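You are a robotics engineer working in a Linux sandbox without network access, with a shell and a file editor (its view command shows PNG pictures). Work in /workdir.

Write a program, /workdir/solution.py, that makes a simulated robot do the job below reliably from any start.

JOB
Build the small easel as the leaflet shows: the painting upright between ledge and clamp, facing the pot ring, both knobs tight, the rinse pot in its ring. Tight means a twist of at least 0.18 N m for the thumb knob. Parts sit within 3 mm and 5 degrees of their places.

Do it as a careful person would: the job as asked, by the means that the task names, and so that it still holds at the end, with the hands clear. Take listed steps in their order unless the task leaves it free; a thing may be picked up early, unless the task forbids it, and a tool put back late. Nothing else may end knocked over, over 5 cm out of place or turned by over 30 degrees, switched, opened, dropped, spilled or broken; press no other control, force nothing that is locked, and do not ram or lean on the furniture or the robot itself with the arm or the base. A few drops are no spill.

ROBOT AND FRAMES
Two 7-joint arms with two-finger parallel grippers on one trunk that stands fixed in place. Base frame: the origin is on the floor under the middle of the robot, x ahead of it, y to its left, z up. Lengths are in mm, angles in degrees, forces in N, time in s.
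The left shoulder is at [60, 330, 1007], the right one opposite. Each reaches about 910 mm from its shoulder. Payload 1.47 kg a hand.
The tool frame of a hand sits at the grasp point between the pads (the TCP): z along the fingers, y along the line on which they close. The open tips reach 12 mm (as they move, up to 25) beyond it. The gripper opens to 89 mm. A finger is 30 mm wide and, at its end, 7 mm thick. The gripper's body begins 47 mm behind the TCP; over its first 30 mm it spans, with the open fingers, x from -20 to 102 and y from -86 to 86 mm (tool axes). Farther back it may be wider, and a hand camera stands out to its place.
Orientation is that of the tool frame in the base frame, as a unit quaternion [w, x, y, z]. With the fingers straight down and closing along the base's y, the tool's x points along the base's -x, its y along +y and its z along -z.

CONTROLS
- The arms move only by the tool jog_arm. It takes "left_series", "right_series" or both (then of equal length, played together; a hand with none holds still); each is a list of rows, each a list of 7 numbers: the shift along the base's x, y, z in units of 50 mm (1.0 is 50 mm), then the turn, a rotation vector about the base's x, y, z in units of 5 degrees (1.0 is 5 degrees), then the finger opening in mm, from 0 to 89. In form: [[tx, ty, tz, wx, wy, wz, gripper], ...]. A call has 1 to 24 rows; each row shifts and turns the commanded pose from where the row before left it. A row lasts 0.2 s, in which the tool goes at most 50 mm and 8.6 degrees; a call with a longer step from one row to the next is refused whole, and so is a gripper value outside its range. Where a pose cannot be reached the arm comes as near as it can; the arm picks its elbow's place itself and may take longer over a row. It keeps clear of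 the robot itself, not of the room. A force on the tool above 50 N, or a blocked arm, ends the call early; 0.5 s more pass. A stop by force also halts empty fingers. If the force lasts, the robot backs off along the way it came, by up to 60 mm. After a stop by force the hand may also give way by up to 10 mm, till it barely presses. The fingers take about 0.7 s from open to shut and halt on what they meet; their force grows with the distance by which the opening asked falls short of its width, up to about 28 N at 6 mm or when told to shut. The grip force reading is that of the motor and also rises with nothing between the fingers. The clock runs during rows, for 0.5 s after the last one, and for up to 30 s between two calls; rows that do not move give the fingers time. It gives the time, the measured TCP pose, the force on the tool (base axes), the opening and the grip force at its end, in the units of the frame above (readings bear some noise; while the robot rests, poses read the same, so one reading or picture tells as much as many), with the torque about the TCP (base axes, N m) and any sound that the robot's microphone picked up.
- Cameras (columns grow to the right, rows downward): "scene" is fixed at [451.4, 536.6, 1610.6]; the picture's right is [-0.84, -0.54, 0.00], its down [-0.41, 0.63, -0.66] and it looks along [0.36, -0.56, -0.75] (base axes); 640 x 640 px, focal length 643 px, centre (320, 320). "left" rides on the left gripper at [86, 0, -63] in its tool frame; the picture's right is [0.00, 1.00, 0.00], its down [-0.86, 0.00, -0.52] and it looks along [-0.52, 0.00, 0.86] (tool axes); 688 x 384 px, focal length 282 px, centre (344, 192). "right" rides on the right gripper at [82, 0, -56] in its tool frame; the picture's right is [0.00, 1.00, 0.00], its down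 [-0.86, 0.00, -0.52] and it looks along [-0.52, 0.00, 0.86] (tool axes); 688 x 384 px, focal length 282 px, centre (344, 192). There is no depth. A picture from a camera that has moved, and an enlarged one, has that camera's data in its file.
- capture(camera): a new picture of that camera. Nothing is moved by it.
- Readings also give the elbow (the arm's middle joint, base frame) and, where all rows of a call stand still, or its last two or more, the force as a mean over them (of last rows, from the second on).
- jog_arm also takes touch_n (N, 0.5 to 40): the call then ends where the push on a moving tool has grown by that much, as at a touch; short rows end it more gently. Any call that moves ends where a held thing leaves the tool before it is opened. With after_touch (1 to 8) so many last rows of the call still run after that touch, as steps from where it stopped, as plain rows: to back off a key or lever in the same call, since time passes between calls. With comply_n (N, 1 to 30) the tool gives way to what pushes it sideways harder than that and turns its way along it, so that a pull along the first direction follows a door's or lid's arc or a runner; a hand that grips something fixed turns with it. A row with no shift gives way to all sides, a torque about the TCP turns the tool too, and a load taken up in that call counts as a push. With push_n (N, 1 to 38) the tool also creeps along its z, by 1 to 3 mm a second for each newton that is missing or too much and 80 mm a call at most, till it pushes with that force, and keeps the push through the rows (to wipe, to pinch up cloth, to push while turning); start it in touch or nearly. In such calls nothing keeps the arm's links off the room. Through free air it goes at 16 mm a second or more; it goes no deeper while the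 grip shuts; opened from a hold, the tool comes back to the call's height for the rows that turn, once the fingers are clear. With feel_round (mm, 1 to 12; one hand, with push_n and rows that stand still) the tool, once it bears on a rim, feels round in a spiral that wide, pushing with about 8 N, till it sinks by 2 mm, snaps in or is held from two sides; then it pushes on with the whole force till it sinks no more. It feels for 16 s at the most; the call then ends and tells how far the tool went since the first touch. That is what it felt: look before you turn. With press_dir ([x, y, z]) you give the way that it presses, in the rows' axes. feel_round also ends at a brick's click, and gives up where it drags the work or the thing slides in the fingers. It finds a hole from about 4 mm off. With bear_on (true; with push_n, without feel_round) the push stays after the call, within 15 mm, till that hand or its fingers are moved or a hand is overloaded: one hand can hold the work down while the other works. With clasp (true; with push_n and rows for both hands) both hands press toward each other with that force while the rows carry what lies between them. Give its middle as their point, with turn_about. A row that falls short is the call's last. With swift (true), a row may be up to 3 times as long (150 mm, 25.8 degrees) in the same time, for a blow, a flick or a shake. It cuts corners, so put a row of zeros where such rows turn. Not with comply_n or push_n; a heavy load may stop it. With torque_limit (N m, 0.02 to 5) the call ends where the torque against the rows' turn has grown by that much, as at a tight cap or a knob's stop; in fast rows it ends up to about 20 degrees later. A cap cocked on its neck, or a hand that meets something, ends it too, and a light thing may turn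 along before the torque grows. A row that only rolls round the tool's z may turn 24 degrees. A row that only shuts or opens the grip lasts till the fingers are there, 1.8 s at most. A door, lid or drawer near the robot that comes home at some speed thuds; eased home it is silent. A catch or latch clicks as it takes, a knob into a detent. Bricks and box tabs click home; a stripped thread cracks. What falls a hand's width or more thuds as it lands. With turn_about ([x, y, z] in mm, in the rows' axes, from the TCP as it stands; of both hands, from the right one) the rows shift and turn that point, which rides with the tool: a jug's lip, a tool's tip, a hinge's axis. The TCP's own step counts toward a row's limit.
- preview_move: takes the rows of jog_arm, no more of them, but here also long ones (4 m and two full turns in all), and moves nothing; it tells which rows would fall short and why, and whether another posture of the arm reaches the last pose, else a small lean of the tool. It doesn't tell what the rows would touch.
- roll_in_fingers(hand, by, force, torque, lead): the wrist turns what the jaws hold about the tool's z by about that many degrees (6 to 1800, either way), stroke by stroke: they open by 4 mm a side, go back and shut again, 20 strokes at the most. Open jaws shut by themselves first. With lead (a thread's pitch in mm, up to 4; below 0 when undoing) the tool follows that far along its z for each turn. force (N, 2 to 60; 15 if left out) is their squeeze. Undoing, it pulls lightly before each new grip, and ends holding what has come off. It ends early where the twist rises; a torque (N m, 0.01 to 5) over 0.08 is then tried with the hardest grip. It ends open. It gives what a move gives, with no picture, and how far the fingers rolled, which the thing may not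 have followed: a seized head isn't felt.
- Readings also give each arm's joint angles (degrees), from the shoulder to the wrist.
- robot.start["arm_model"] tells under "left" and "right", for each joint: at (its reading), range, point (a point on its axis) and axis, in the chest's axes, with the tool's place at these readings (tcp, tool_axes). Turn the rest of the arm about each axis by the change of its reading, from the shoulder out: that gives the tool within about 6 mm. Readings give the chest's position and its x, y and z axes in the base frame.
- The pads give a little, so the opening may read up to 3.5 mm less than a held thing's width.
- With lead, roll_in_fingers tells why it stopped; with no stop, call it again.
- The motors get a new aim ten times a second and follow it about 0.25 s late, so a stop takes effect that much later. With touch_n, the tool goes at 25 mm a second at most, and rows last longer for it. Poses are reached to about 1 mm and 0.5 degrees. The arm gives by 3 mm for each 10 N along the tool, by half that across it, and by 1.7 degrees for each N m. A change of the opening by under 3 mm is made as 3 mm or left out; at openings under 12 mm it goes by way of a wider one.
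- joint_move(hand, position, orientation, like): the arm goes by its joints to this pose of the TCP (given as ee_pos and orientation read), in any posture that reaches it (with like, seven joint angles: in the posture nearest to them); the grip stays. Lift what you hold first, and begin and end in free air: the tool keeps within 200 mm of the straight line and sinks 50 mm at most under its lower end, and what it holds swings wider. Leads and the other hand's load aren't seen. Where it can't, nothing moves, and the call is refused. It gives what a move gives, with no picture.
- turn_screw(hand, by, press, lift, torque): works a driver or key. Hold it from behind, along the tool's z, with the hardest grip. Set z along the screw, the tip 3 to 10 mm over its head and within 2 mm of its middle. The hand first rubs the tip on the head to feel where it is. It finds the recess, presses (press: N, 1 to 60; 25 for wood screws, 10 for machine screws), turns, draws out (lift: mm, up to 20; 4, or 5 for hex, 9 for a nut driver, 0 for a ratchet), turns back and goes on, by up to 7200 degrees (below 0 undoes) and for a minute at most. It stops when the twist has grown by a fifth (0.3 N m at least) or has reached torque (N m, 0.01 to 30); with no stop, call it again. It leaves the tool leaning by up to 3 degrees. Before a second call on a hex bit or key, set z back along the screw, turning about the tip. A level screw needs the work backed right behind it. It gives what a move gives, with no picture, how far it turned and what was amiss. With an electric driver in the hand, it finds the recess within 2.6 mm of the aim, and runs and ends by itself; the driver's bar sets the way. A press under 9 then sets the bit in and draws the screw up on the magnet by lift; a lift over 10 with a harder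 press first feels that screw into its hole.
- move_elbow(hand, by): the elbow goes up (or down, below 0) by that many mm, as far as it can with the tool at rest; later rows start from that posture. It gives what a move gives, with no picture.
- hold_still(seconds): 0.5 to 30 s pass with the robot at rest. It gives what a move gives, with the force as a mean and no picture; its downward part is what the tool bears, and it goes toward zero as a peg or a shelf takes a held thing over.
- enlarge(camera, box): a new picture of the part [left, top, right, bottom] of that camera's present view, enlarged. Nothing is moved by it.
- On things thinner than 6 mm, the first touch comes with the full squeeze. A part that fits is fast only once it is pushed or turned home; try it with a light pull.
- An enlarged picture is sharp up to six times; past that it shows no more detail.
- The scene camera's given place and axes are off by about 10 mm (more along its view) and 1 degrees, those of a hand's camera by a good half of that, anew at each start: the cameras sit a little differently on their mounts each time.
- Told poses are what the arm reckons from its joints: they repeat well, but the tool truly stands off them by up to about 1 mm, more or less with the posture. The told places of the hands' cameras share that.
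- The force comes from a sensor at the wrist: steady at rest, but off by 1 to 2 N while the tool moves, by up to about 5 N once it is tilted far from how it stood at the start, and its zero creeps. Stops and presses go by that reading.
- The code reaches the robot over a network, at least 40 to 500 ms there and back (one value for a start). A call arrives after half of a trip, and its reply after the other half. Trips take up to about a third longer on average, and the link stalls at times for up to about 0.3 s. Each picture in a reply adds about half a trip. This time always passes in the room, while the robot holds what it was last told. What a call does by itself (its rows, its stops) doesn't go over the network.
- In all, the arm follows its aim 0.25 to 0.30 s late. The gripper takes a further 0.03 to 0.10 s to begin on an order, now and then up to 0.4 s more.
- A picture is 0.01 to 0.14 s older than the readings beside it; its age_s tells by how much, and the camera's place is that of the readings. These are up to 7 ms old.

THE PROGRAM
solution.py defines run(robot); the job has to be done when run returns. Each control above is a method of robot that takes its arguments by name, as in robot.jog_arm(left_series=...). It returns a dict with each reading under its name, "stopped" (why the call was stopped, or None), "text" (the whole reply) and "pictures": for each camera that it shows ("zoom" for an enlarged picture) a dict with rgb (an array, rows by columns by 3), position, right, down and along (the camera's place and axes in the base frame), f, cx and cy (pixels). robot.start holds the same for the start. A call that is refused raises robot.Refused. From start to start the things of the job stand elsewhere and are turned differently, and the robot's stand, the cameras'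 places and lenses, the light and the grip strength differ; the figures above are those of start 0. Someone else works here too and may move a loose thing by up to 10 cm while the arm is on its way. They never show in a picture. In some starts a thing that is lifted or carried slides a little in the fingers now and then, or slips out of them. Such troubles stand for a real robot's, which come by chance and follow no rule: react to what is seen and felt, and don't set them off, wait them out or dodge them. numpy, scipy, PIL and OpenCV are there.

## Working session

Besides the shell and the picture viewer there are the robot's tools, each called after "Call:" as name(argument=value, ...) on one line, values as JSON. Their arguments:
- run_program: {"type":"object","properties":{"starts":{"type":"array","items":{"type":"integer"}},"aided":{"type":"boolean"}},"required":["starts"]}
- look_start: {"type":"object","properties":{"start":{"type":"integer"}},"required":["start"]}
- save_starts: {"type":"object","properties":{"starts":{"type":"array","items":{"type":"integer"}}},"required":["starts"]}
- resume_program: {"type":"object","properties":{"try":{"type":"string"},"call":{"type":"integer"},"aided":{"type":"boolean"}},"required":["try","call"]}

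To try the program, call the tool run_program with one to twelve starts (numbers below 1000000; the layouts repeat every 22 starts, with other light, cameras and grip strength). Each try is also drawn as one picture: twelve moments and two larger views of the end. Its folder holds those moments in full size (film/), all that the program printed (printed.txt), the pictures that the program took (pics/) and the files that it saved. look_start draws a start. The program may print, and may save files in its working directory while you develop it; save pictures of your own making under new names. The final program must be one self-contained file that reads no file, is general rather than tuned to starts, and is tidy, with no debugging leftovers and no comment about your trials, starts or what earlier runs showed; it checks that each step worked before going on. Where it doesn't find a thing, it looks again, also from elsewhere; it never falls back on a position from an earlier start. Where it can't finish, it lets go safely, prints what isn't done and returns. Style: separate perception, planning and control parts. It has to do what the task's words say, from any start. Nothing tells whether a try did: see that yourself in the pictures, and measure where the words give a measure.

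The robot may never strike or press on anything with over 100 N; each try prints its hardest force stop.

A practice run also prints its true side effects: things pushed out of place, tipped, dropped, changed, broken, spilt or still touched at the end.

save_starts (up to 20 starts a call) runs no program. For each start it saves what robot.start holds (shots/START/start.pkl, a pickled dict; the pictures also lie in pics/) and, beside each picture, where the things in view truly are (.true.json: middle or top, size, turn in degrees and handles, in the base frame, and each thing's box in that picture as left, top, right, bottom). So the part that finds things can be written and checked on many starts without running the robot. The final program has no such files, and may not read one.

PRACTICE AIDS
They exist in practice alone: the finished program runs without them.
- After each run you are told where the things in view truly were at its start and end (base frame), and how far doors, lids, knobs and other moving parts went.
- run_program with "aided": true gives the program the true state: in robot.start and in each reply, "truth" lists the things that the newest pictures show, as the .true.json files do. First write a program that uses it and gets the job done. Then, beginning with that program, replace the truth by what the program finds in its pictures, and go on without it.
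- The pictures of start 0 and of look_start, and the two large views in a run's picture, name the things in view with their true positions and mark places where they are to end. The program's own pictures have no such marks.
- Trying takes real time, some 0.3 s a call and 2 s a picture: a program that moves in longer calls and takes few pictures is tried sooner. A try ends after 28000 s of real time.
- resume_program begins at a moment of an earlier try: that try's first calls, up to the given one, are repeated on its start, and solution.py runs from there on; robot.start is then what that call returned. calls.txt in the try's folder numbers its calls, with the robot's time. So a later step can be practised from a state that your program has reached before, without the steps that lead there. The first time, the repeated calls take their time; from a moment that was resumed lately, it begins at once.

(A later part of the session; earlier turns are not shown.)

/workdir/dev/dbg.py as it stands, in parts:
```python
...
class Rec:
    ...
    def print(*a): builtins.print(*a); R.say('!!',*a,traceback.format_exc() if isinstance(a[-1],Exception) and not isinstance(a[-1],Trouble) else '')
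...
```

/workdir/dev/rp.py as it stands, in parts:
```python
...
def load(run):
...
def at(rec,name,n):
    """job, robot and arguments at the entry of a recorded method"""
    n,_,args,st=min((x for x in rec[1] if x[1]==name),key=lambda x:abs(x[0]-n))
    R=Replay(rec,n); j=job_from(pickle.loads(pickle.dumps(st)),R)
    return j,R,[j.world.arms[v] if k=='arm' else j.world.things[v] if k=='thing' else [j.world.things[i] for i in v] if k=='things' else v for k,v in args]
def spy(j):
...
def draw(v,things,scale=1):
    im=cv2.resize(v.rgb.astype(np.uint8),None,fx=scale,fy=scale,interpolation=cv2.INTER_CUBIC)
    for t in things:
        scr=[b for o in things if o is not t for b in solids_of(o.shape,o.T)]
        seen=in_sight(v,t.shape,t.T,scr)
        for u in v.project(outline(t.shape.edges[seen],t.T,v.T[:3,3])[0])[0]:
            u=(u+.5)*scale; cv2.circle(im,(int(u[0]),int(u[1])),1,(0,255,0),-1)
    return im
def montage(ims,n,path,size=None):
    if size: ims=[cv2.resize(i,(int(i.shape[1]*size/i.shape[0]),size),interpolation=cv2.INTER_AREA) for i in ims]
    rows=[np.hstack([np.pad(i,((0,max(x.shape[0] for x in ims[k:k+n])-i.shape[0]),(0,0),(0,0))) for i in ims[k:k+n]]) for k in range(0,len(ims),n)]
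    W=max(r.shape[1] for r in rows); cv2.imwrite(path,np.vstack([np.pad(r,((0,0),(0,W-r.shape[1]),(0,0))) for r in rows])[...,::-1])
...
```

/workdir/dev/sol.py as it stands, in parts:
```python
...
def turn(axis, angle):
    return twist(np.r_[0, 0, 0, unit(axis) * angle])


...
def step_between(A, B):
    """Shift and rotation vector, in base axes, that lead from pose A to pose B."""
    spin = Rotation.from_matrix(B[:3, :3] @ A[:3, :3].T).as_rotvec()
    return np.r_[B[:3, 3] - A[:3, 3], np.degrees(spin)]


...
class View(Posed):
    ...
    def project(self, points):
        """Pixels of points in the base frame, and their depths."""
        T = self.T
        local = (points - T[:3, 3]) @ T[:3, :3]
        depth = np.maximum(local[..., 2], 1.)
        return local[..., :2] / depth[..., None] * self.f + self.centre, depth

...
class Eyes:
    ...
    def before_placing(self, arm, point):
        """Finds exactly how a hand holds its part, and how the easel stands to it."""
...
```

```bash
cd /workdir/dev; export OMP_NUM_THREADS=1; cat > t36.py <<'EOF'
from rp import *
rec=load('025_start50')
j,R,(arm,p)=at(rec,'before_placing',371)
views=spy(j); j.eyes.before_placing(arm,p)
k=arm.held; print(step_between(np.eye(4),arm.in_hand@turn(X,180)))
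def crop(v,im,s,r):
    u=((v.project(k.middle)[0]+.5)*s).astype(int); im=np.pad(im,((r,r),(r,r),(0,0))); return im[u[1]:u[1]+2*r,u[0]:u[0]+2*r]
ims=[]
for v in views[:2]:
    g=(255*(v.rgb/255)**.5); v.rgb=g
    ims+=[crop(v,draw(v,[],4),4,260),crop(v,draw(v,j.world.things,4),4,260)]
ims+=[cv2.resize((255*(cv2.imread(rec[2][n,'left'])[...,::-1]/255)**.6).astype(np.uint8)[100:384,200:484],(520,520),interpolation=cv2.INTER_CUBIC) for n in(364,367)]
montage(ims,3,'/tmp/a.png')
EOF
python3 t36.py; cd ..; for d in runs/02[1-5]_*; do awk -v d=$d '/^== mount knob/{k=1} /^== mount (pot|mast)/{k=0} k&&/^# between_fingers True kno/{getline; for(i=1;i<=NF;i++) if($i=="g") printf "%s g=%s ", substr(d,6), $(i+1)} k&&/^# lower/{h=h" "$4} k&&/^# tighten/{print h, $3; h=""}' $d/log.txt; done
```

```text
[ 2.5  0.  26.7  1.6  1.6 90. ]
021_start20 g=28.4  6.3 6.5 3.2 True
021_start20 g=28.8  7.8 4.6 True
021_start21 g=28.3  7.7 4.7 True
021_start21 g=29.3  9.6 7.1 True
021_start23 g=29.6  7.9 7.9 8.1 7.8 8.1 5.0 True
021_start23 g=29.2 021_start23 g=29.2 021_start25 g=29.5  8.7 6.0 True
021_start25 g=29.5  9.4 6.9 True
022_start26 g=29.2  9.8 10.0 6.9 True
022_start26 g=28.7  9.9 9.9 6.9 True
022_start37 g=27.3 022_start37 g=28.8 022_start37 g=27.5  -1.1 0.8 7.9 7.8 7.8 7.7 7.5 7.7 7.9 7.9 4.8 True
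022_start37 g=27.3  10.6 10.6 10.4 10.4 7.5 True
022_start42 g=27.5  8.5 8.7 5.7 True
022_start42 g=29.2  10.1 9.9 10.1 9.9 10.1 9.9 10.0 6.7 True
022_start43 g=29.1  8.3 5.4 True
022_start43 g=28.8  10.6 7.2 True
024_start46 g=29.5  9.5 6.4 True
024_start46 g=29.2  9.9 7.0 True
024_start52 g=29.6  8.9 9.1 9.1 9.0 9.1 6.4 True
024_start52 g=27.3  9.4 6.7 True
024_start55 g=29.4  7.3 7.3 4.3 True
024_start55 g=28.5  9.3 9.2 9.5 6.4 True
024_start58 g=27.5  9.3 6.2 True
024_start58 g=29.1  7.8 4.5 True
025_start50 g=27.5  9.7 9.7 6.9 True
025_start50 g=27.5  10.1 10.2 10.2 10.4 10.2 10.3 7.7 False
025_start51 g=28.8  9.5 6.4 True
025_start51 g=28.8  9.4 6.2 True
025_start53 g=28.8  8.3 5.2 True
025_start53 g=28.8  9.4 6.7 True
025_start54 g=29.5  8.5 5.6 True
025_start54 g=27.1  9.3 6.1 True
025_start57 g=28.8  8.6 5.7 True
025_start57 g=27.6 025_start57 g=27.2  0.0 9.5 6.4 True
025_start60 g=27.3  8.5 5.3 True
025_start60 g=29.6  10.7 7.4 True
025_start61 g=29.6  7.9 5.0 True
025_start61 g=27.2  10.7 7.7 True
025_start62 g=27.4  9.3 6.2 True
025_start62 g=29.6  9.6 6.7 True
```

View /tmp/a.png

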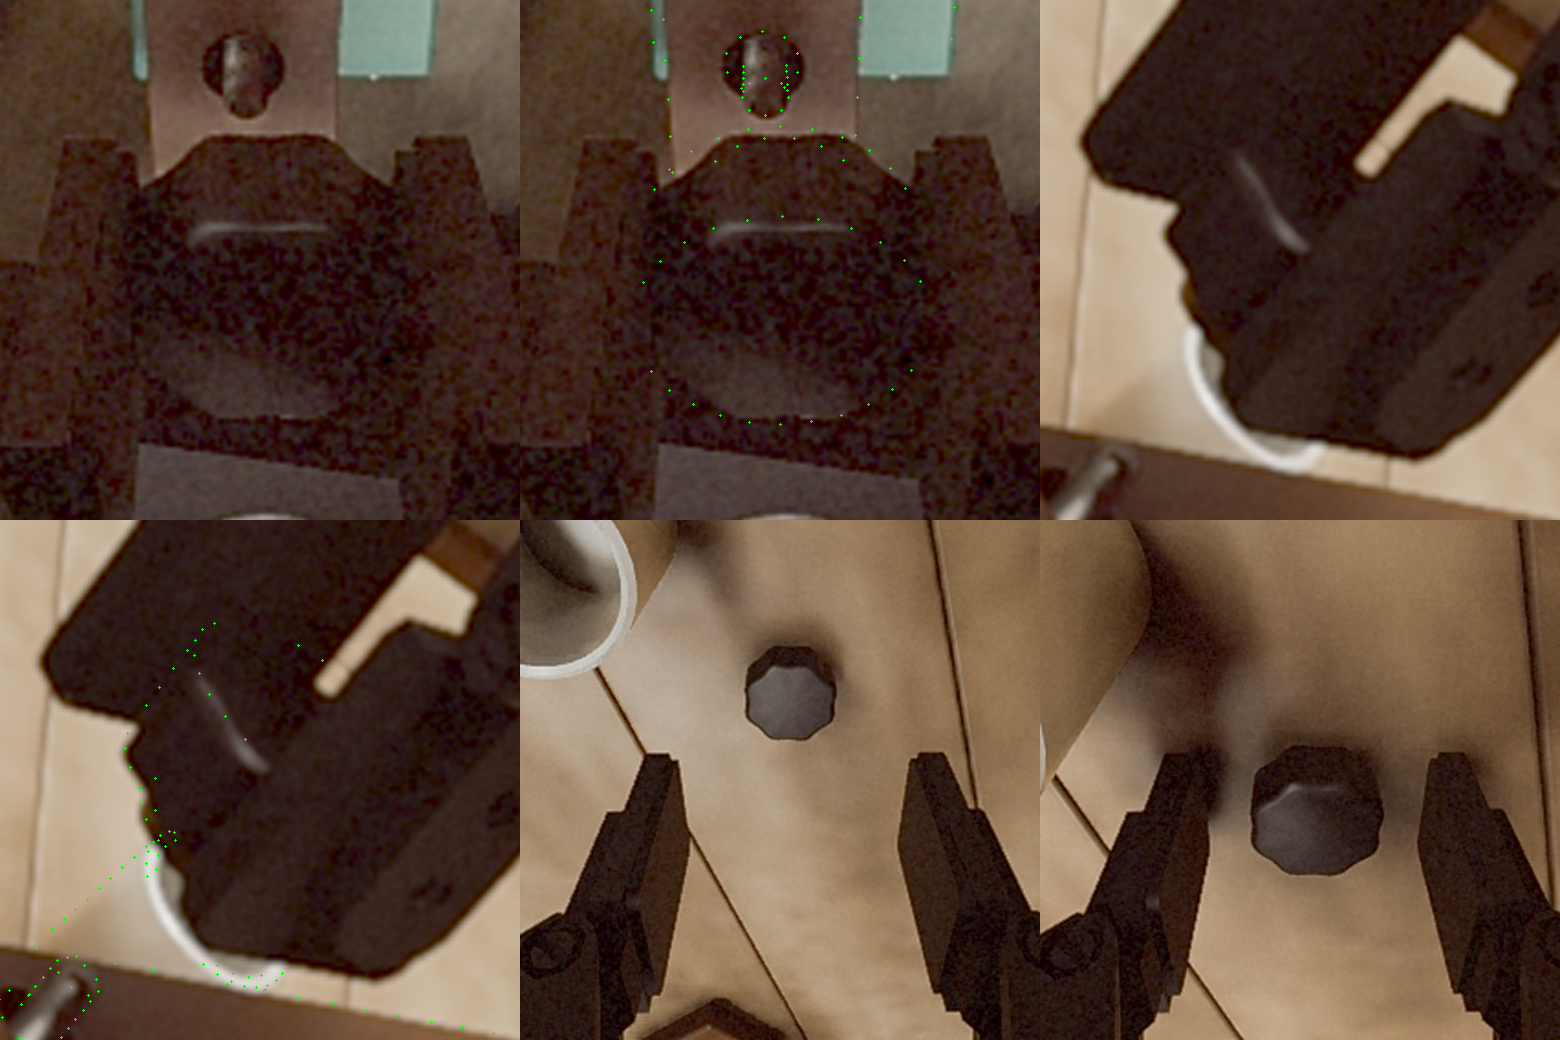

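```bash
cd /workdir/dev; cat k0.py; echo ------; cat k1.py; for r in 016_start0 017_start0; do echo == $r; cut -c1-170 ../runs/$r/log.txt | grep -vE "capture|enlarge" | tail -45; done
```

```text
from lib0 import *
for st in (0,3):
  s=pickle.load(open(f'../shots/{st}/start.pkl','rb'))
  for h in ('left','right'):
    m=s['arm_model'][h]
    P=np.array(m['point']);A=np.array(m['axis']);q=m['at'];tcp=np.array(m['tcp']);T=np.array(m['tool_axes']).T
    for j in range(7):
        R=rot(A[j],-q[j])
        P[j+1:]=(P[j+1:]-P[j])@R.T+P[j]; A[j+1:]=A[j+1:]@R.T; tcp=R@(tcp-P[j])+P[j]; T=R@T
    print(h); print(np.c_[P,A]); print(tcp); print(T)
------
from lib0 import *
rng=np.random.default_rng(0)
for h in ('left','right'):
    for i in range(3):
        q=rng.uniform(LO,HI); q[3]=rng.uniform(40,150); q[6]=round(q[6])
        p,R,_,_=fk(h,q); t=time.time(); Q=ik_all(h,p,R); t=time.time()-t
        pp,RR,_,_=fk(h,Q); print(len(Q),abs(pp-p).max(),abs(RR-R).max(),abs(Q-q).max(1).min(),t)
print(fk('left',np.array([28.52, -2.78, 2.93, 112.85, 0.14, 69.9, -148.6]))[:2])
def cam_pose(target,R,dist):
    cR=np.array([[0,1,0],[-.856,0,-.517],[-.517,0,.856]]).T
    return np.array(target)-R@(np.array([84,0,-60])+unit(cR@[0,-.15,1])*dist)
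base=[721,-96,780]
for h in('right','left'):
  for a in [(0,0,180),(0,20,180),(0,40,180),(30,30,180),(60,40,180),(97,60,180),(97,70,180),(-83,70,180),(-60,60,180),(60,70,180),(60,40,0),(0,20,90),(0,20,-90)]:
    R=tool(*a); p=cam_pose(base,R,280); q=best_ik(h,p,R); print(h,a,p,q)
== 016_start0
  279 jog_a l (1, [0.0, 0.0, 0.0, 0.0, 0.0, 0.0, 50.0])   t=532 p [624.6, 13.2, 1066.1] F [0.9, -0.1, 0.2] g 49.9  
# next_move left [645.5 235.  749. ] cost 1.6 table False hook None toolz [0.0, -0.0, -1.0] -> [0.08, -0.17, -0.98] cpu 1.2
  280 joint l [ 15.  24.   2.  78.   4.  70. -95.] dq1 t=536 p [655.2, 131.7, 1029.0] F [0.8, 0.0, 0.4] g 49.9  
  281 joint l [ 8. 33.  2. 96. -1. 51. 10.] dq0 t=539 p [645.2, 234.5, 823.6] F [0.3, 0.4, 0.1] g 49.9  
  282 jog_a l (1, [0.0, 0.0, 0.0, 0.0, 0.0, 0.0, 51.0])   t=540 p [645.3, 234.4, 823.9] F [0.2, 0.4, 0.1] g 49.9  
# before_pick knob [645.6 235.  748.9] err [-0.4  0.  -0.1] yaw 0.0/-103.0 tilt 0.0/0 cpu 0.8
  285 jog_a l (3, [0.2, 0.6, -27.7, 0.0, 0.1, 0.1, 51.0]) touch_n=8   t=544 p [645.9, 235.4, 796.3] F [0.2, 0.2, 0.3] g 49.9  
  286 jog_a l (2, [-0.3, -0.4, -27.6, 0.0, 0.1, 0.1, 51.0]) touch_n=8   t=546 p [645.6, 235.1, 768.7] F [0.5, 0.0, -0.2] g 49.9  
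  287 jog_a l (1, [0.0, 0.0, 0.0, 0.0, 0.0, 0.0, 0.0])   t=548 p [645.4, 235.2, 768.8] F [0.1, 0.3, 0.1] g 0.0  
  288 jog_a l (1, [0.0, 0.0, 0.0, 0.0, 0.0, 0.0, 51.0])   t=549 p [645.3, 235.2, 768.7] F [0.1, 0.3, -0.1] g 50.7  
  289 jog_a l (7, [0.2, -0.2, 55.0, 0.1, -0.1, -0.3, 51.0])   t=552 p [645.2, 235.5, 824.3] F [0.4, 0.0, 0.0] g 50.7  
Traceback (most recent call last):
  File "solution.py", line 2233, in run
    try: (OPT.get('main') or Job.run)(j)
         ~~~~~~~~~~~~~~~~~~~~~~~~~~~~^^^
  File "solution.py", line 2242, in main
    c.glide(arm,j.pick(move),pace=10); c.go(arm,move.place.postures[0],j.planner.route_balls(arm,move.place))
                ~~~~~~^^^^^^
  File "solution.py", line 1969, in pick
    raise Trouble(f"the {thing.kind} could not be gripped")
<run_path>.Trouble: the knob could not be gripped

END t=552 cpu 3 mem 225
== 017_start0
  340 jog_a l (3, [-0.1, 3.0, 7.5, 0.3, 0.2, -0.0, 0.0])   t=632 p [624.5, 12.8, 1050.1] F [0.9, -0.5, -0.4] g 28.9  
  341 jog_a l (9, [0.6, -2.6, -13.0, 0.3, -0.2, -0.1, 0.0]) touch_n=4   t=634 p [624.0, 10.6, 1045.3] F [0.8, -0.2, 1.3] g 28.9 STOP stopped in row 7 (left hand): the for
  342 jog_a l (5, [0.0, 0.0, 0.0, 0.0, 0.0, 0.0, 0.0]) push_n=5   t=636 p [625.0, 11.1, 1045.0] F [0.5, 0.4, 4.7] g 28.9  
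## (0, 1.5) ([0.23, 1.29, 8.16], array([ 0.8, -0.2,  1.3])) pushed [0.98, 0.35, 7.88] [0.5 0.4 4.7] 28.9
  343 jog_a l (1, [-0.4, 0.9, 4.9, 0.0, 0.0, 0.0, 0.0]) touch_n=4   t=637 p [623.9, 12.1, 1046.1] F [0.6, -0.2, -0.1] g 28.9  
## (0, 1.5) pull False [1.44, 1.55, 9.22] [ 0.6 -0.2 -0.1] 28.9
  344 jog_a l (2, [1.4, -2.4, 4.4, -0.2, 0.1, -0.0, 0.0])   t=638 p [625.9, 9.3, 1050.0] F [0.8, 0.0, -0.1] g 28.9  
  345 jog_a l (9, [0.4, -1.8, -12.3, -0.0, -0.3, -0.1, 0.0]) touch_n=4   t=641 p [626.3, 8.3, 1045.8] F [0.7, -0.1, 0.3] g 28.9 STOP stopped in row 8 (left hand): the for
  346 jog_a l (5, [0.0, 0.0, 0.0, 0.0, 0.0, 0.0, 0.0]) push_n=5   t=643 p [626.5, 8.6, 1045.7] F [0.4, 0.5, 4.8] g 28.9  
## (0, -1.5) ([-1.6, -1.69, 8.1], array([ 0.7, -0.1,  0.3])) pushed [-1.22, -1.86, 8.04] [0.4 0.5 4.8] 28.9
  347 jog_a l (1, [-0.4, 0.9, 4.9, 0.0, 0.0, 0.0, 0.0]) touch_n=4   t=644 p [625.4, 8.1, 1046.0] F [1.0, -0.2, -0.2] g 28.9  
## (0, -1.5) pull False [-2.08, -1.0, 8.33] [ 1.  -0.2 -0.2] 28.9
  348 jog_a l (2, [-0.7, 3.0, 4.2, 0.2, -0.1, 0.0, 0.0])   t=645 p [625.0, 12.0, 1050.9] F [0.7, -0.1, 0.0] g 28.9  
  349 jog_a l (10, [0.7, -3.2, -13.5, 0.4, 0.1, -0.1, 0.0]) touch_n=4   t=648 p [625.9, 9.6, 1042.4] F [1.0, -0.2, 0.9] g 28.9 STOP stopped in row 8 (left hand): the forc
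  350 jog_a l (5, [0.0, 0.0, 0.0, 0.0, 0.0, 0.0, 0.0]) push_n=5   t=650 p [625.8, 9.9, 1042.3] F [0.2, 0.4, 5.1] g 28.9  
## (0, 0) ([0.09, -0.44, 5.01], array([ 1. , -0.2,  0.9])) pushed [0.37, -0.32, 4.97] [0.2 0.4 5.1] 28.9
  351 jog_a l (1, [-0.4, 0.9, 4.9, 0.0, 0.0, 0.0, 0.0]) touch_n=4   t=651 p [625.8, 9.8, 1042.4] F [1.0, -0.6, -1.0] g 28.9  
## (0, 0) pull False [0.25, -0.28, 5.05] [ 1.  -0.6 -1. ] 28.9
  352 jog_a l (4, [-0.1, -1.0, -5.0, -0.1, -0.3, 0.0, 0.0]) touch_n=4   t=653 p [625.3, 9.9, 1042.4] F [0.7, -0.5, 0.3] g 28.9 STOP stopped in row 4 (left hand): the forc
  353 jog_a l (3, [0.0, 0.0, 0.0, 3.2, -8.8, -44.0, 0.0]) turn_about=[1.8329411697571913, -6.289880244521127, -28.55097553244434] push_n=4   t=654 p [626.5, 9.4, 1042.2] 
## rolled 45 [1.04, -0.01, 4.71] [-0.2  0.5  3.3] 28.5 [23.  29.4  5.5 67.6  5.3 74.5 53.5]
  354 jog_a l (1, [-0.4, 0.9, 4.9, 0.0, 0.0, 0.0, 0.0]) touch_n=4   t=656 p [626.5, 9.4, 1042.6] F [0.8, -0.7, -2.5] g 28.5  
## 0 pull False [0.99, -0.02, 5.1] [ 0.8 -0.7 -2.5] 28.5
  355 jog_a l (4, [0.1, -1.4, -5.0, 0.1, 1.1, -0.2, 0.0]) touch_n=4   t=657 p [625.6, 9.2, 1042.2] F [0.7, 0.0, 0.5] g 28.5 STOP stopped in row 4 (left hand): the force o
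  356 jog_a l (3, [0.0, 0.0, 0.0, 2.6, -8.8, -44.1, 0.0]) turn_about=[1.1052235466947877, -5.912700302398294, -28.668779651779687] push_n=4   t=659 p [626.1, 8.9, 1042.0]
## rolled 90 [0.16, 0.55, 4.45] [1.  1.1 3.5] 28.5 [18.6 30.2 12.4 66.8  1.7 75.1 10.4]
  357 jog_a l (1, [-0.4, 0.9, 4.9, 0.0, 0.0, 0.0, 0.0]) touch_n=4   t=660 p [625.8, 9.5, 1042.3] F [1.8, -0.3, -3.5] g 28.5  
## 1 pull False [-0.44, 0.96, 4.88] [ 1.8 -0.3 -3.5] 28.5
  358 jog_a l (4, [0.8, -2.7, -4.5, 1.6, 0.6, -0.0, 0.0]) touch_n=4   t=662 p [626.4, 6.2, 1042.6] F [0.7, 0.3, 0.9] g 28.5 STOP stopped in row 4 (left hand): the force o
  359 jog_a l (3, [0.0, 0.0, 0.0, 1.9, -7.5, -44.3, 0.0]) turn_about=[0.6973736289539829, -4.609595525601244, -28.919643320560567] push_n=4   t=664 p [626.4, 6.8, 1042.1]
## rolled 135 [1.03, 0.1, 4.17] [1.1 0.6 4. ] 28.5 [ 14.9  32.4  19.2  63.9  -3.   77.4 -32.3]
  360 jog_a l (1, [-0.4, 0.9, 4.9, 0.0, 0.0, 0.0, 0.0]) touch_n=4   t=665 p [625.6, 7.1, 1042.4] F [1.8, -0.3, -2.5] g 28.5  
## 2 pull False [0.29, -0.51, 4.59] [ 1.8 -0.3 -2.5] 28.5
  361 jog_a l (4, [0.2, -1.1, -4.5, 1.6, -0.9, 0.3, 0.0]) touch_n=4   t=667 p [625.5, 6.6, 1042.2] F [0.3, 0.2, 2.8] g 27.7  
  362 jog_a l (3, [0.0, 0.0, 0.0, 2.4, -6.8, -44.4, 0.0]) turn_about=[1.3379494747071021, -3.8646398397443757, -29.006118678455323] push_n=4   t=668 p [625.7, 6.8, 1042.0
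## rolled 180 [-0.14, 0.74, 4.13] [0.7 1.1 3.9] 27.7 [ 11.7  33.1  25.6  64.1  -8.7  77.7 -73.9]
  363 jog_a l (1, [-0.4, 0.9, 4.9, 0.0, 0.0, 0.0, 0.0]) touch_n=4   t=669 p [624.9, 7.0, 1042.6] F [1.6, -0.5, -2.4] g 27.7  
## 3 pull False [0.08, 0.01, 4.82] [ 1.6 -0.5 -2.4] 27.7
  364 jog_a l (4, [-0.3, -1.1, -4.8, 0.6, -1.3, 0.3, 0.0]) touch_n=4   t=671 p [623.6, 6.7, 1041.9] F [0.7, 0.0, 0.3] g 27.7 STOP stopped in row 4 (left hand): the force 
  365 jog_a l (3, [0.0, 0.0, 0.0, 3.6, -6.3, -44.4, 0.0]) turn_about=[2.6290703875515646, -3.580687980865096, -28.954224789440218] push_n=4   t=673 p [624.4, 6.1, 1041.8]
## rolled 225 [0.04, 1.09, 3.92] [0.6 0.2 4. ] 27.7 [   7.2   32.9   32.7   66.6  -13.4   76.1 -116.4]
  366 jog_a l (1, [-0.4, 0.9, 4.9, 0.0, 0.0, 0.0, 0.0]) touch_n=4   t=674 p [623.9, 6.9, 1042.8] F [1.2, -1.0, -1.6] g 27.7  
## 4 pull False [0.37, 0.3, 5.07] [ 1.2 -1.  -1.6] 27.7
# before_placing knob [ 625.7    4.1 1023.6] err [-0.3  0.1 -1.4] yaw -153.3/95.0 tilt 9.8/10 | bas:0.84/162 cla:0.95/181 led:0.99/115 pai:0.85/78 mas:0.68/73 rai:0.82/18
END t=674 cpu 10 mem 259
```

```bash
cd /workdir; grep -B14 -A22 "no free way" runs/025_start57/log.txt | grep -vE "capture|enlarge" | cut -c1-170; grep -B3 -A1 "base slipped" runs/025_start57/log.txt | cut -c1-170; grep -hE "^# before_placing (knob|spacer)" runs/02[1-3]*/log.txt | sed -E 's/.*(knob|spacer) \[.*tilt ([^ ]*).*/\1 \2/' | sort | uniq -c | sort -k2 | awk '{printf "%s:%s ", substr($2,1,1),$3}'; grep -c REFUSED runs/02[45]*/log.txt
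```

```text
# between_fingers True spa:1.00/34 cpu 0.0
  147 jog_a l (1, [0.0, 0.0, 0.0, 0.0, 0.0, 0.0, 0.0])   t=217 p [585.4, 235.7, 772.8] F [-0.1, -0.3, 0.5] g 28.0  
  148 jog_a l (6, [0.5, 0.3, 54.5, 0.0, 0.1, 0.2, 0.0])   t=219 p [586.7, 236.4, 827.1] F [-0.3, -0.4, -0.2] g 28.0  
  149 joint l [ -5.   7.   4. 108.  53.  47.  60.] dq0 t=221 p [664.3, 241.1, 1051.0] F [-0.3, -0.6, -0.1] g 28.0  
  150 joint l [ 29.  -2.   3. 118.  53.  35. 105.] dq16 t=224 p [523.2, -34.4, 1069.2] F [-0.1, -0.4, -0.3] g 28.0  
  151 joint l [ 29.  -2.   3. 118.  53.  35. 105.] dq16 t=225 p [523.0, -34.5, 1069.1] F [-0.2, -0.5, -0.4] g 28.0  
  152 joint l [ 29.  -2.   3. 118.  53.  35. 105.] dq16 t=226 p [523.0, -34.5, 1069.1] F [-0.1, -0.5, -0.3] g 28.0  
  153 joint l [ 29.  -2.   3. 118.  53.  35. 105.] dq16 t=228 p [523.1, -34.5, 1069.1] F [-0.2, -0.5, -0.4] g 28.0  
  154 joint r [-10. -20.  -0. 118.   0.  57.  -0.] dq0 t=230 p [525.4, -412.0, 1134.5] F [0.0, 0.0, -0.1] g 30.0  
  155 joint r [-10. -20.   0. 125.   0.  50.   0.] dq0 t=231 p [526.1, -411.6, 1095.0] F [0.0, 0.1, -0.5] g 30.0  
  156 joint l [ 29.  -2.   3. 118.  53.  35. 105.] dq16 t=232 p [523.0, -34.5, 1069.1] F [-0.2, -0.5, -0.3] g 28.0  
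  157 joint l [ 29.  -2.   3. 118.  53.  35. 105.] dq16 t=234 p [523.0, -34.5, 1069.1] F [-0.1, -0.6, -0.4] g 28.0  
  158 joint l [ 29.  -2.   3. 118.  53.  35. 105.] dq16 t=235 p [523.0, -34.5, 1069.1] F [-0.1, -0.6, -0.4] g 28.0  
  159 joint l [ 29.  -2.   3. 118.  53.  35. 105.] dq16 t=236 p [523.0, -34.5, 1069.1] F [-0.2, -0.5, -0.4] g 28.0  
!! Trouble: no free way for the left arm 
== recover spacer 1 call 159 t=236
== find_missing None call 159 t=236
# find_missing [] cpu 0.0
== mount spacer 1 call 159 t=236
  160 joint l [ 5. 16. 12. 95. 45. 47. 68.] dq1 t=238 p [665.7, 64.9, 1065.1] F [-0.3, -0.6, -0.3] g 28.0  
  161 joint l [  5.  31.  12. 105.  45.  47.  68.] dq0 t=239 p [593.5, 75.4, 828.0] F [-0.3, -0.4, -0.3] g 28.0  
  162 jog_a l (3, [-0.3, -0.7, -25.1, 0.1, 0.0, -0.1, 0.0])   t=241 p [592.9, 74.3, 802.7] F [-0.2, -0.2, -0.4] g 28.0  
  163 jog_a l (2, [0.3, 0.4, -37.8, -0.3, -0.1, 0.3, 0.0]) touch_n=6.0   t=243 p [593.6, 73.9, 775.3] F [-0.4, -0.3, 0.8] g 28.0 STOP stopped in row 2 (left hand): the fo
# lower height 2.5 lateral [-1.  -0.5] cpu 0.0
  164 jog_a l (1, [0.0, 0.0, 0.0, 0.0, 0.0, 0.0, 50.0])   t=244 p [593.7, 74.7, 775.4] F [-0.2, -0.5, -0.3] g 50.0  
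  165 jog_a l (5, [0.0, 0.0, 55.0, 0.0, 0.0, 0.0, 50.0])   t=245 p [592.8, 74.9, 830.0] F [-0.3, -0.4, 0.2] g 50.0  
# next_move left [592.  60. 753.] cost 1.8 table False hook None toolz [-0.05, -0.61, -0.79] -> [0.26, -0.7, -0.67] cpu 0.5
  166 joint r [-23.  10.   7.  98.  58.  92. -68.] dq6 t=248 p [573.2, -260.8, 1112.3] F [-0.1, 0.7, -0.3] g 30.0  
  167 joint r [-23.  24.  11.  87.  61. 103. -75.] dq0 t=249 p [584.8, -223.5, 1104.6] F [0.1, 0.9, -0.4] g 30.0  
  168 joint l [ 13.  31.   3. 105.  50.  50.  65.] dq2 t=250 p [592.9, 74.7, 828.1] F [-0.3, -0.7, 0.2] g 50.0  
  169 jog_a l (1, [0.0, 0.0, 0.0, 0.0, 0.0, 0.0, 50.0])   t=251 p [593.0, 74.8, 828.0] F [-0.2, -0.5, 0.0] g 50.0  
# before_pick spacer [592.   59.7 752.8] cpu 0.8
  172 jog_a l (4, [0.3, -0.1, -55.5, -0.0, -0.1, -0.0, 50.0]) touch_n=8   t=255 p [594.0, 75.3, 772.3] F [-0.3, -0.4, -0.3] g 50.0  
# between_fingers True spa:0.97/17 cpu 0.0
  32 jog_a r (7, [-0.5, 0.1, 54.1, -0.2, 0.1, -0.0, 0.0])   t=71 p [671.7, -84.6, 847.0] F [0.1, 0.1, -6.6] g 40.0  
  33 joint l [-10. -20.   0. 125.   0.  50.   0.] dq2 t=74 p [526.4, 412.4, 1094.5] F [0.1, -0.1, 0.3] g 15.2  
  34 joint r [ 22.  47.  10.  68. -14.  83.  15.] dq74 t=76 p [665.7, -82.5, 849.5] F [-0.1, 0.7, -0.9] g 0.0 STOP stopped (right hand): the held thing left the tool; the
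!! Trouble: the base slipped out of the right hand 
== recover call 34 t=76
k:10.0/11 k:10.7/11 k:10.8/10 k:10.8/11 k:10.9/10 k:10.9/11 k:11.0/12 k:11.1/10 k:11.1/11 k:11.2/12 k:11.3/10 k:11.3/11 k:11.4/10 k:11.5/12 s:10.1/11 s:10.2/10 s:10.5/11 s:10.6/11 s:10.8/11 s:10.9/11 s:11.0/11 s:11.0/8 s:11.1/11 s:11.4/11 s:11.9/11 s:12.0/11 s:12.7/11 runs/024_start46/log.txt:0
runs/024_start52/log.txt:1
runs/024_start55/log.txt:5
runs/024_start58/log.txt:1
runs/025_start50/log.txt:0
runs/025_start51/log.txt:0
runs/025_start53/log.txt:0
runs/025_start54/log.txt:0
runs/025_start57/log.txt:0
runs/025_start60/log.txt:4
runs/025_start61/log.txt:0
runs/025_start62/log.txt:9
```

```bash
cd /workdir/dev; ls; wc -l src/*
```

```text
build.sh
dbg.py
e1.py
e2.py
e3.py
e4.py
ed.py
f1.py
f2.py
fake.py
g1.py
g2.py
h0.py
k0.py
k1.py
lib0.py
m1.py
m2.py
m3.py
mount0.npy
mount0b.npy
o_drop.py
o_survey.py
off.py
p1.py
p2.py
p3.py
rp.py
s1.py
sheet.py
sol.py
src
src_014
src_018
src_019
src_021
src_022
src_023
src_024
src_025
st.pkl
t1.py
t10.py
t11.py
t12.py
t13.py
t14.py
t15.py
t16.py
t17.py
t2.py
t20.py
t21.py
t22.py
t23.py
t24.py
t25.py
t26.py
t27.py
t28.py
t29.py
t3.py
t30.py
t31.py
t32.py
t33.py
t34.py
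t35.py
t36.py
t4.py
t5.py
t6.py
t7.py
t8.py
t9.py
v1.py
v10.py
v2.py
v3.py
v4.py
v5.py
v6.py
v7.py
v8.py
v9.py
vis0.py
x1.py
x2.py
x3.py
x4.py
   162 src/00_head.py
   299 src/10_parts.py
   159 src/20_robot.py
    63 src/25_world.py
   223 src/30_perception.py
   231 src/32_search.py
   397 src/40_planning.py
   183 src/45_ways.py
   127 src/50_control.py
   307 src/60_eyes.py
   378 src/70_job.py
  2529 total
```

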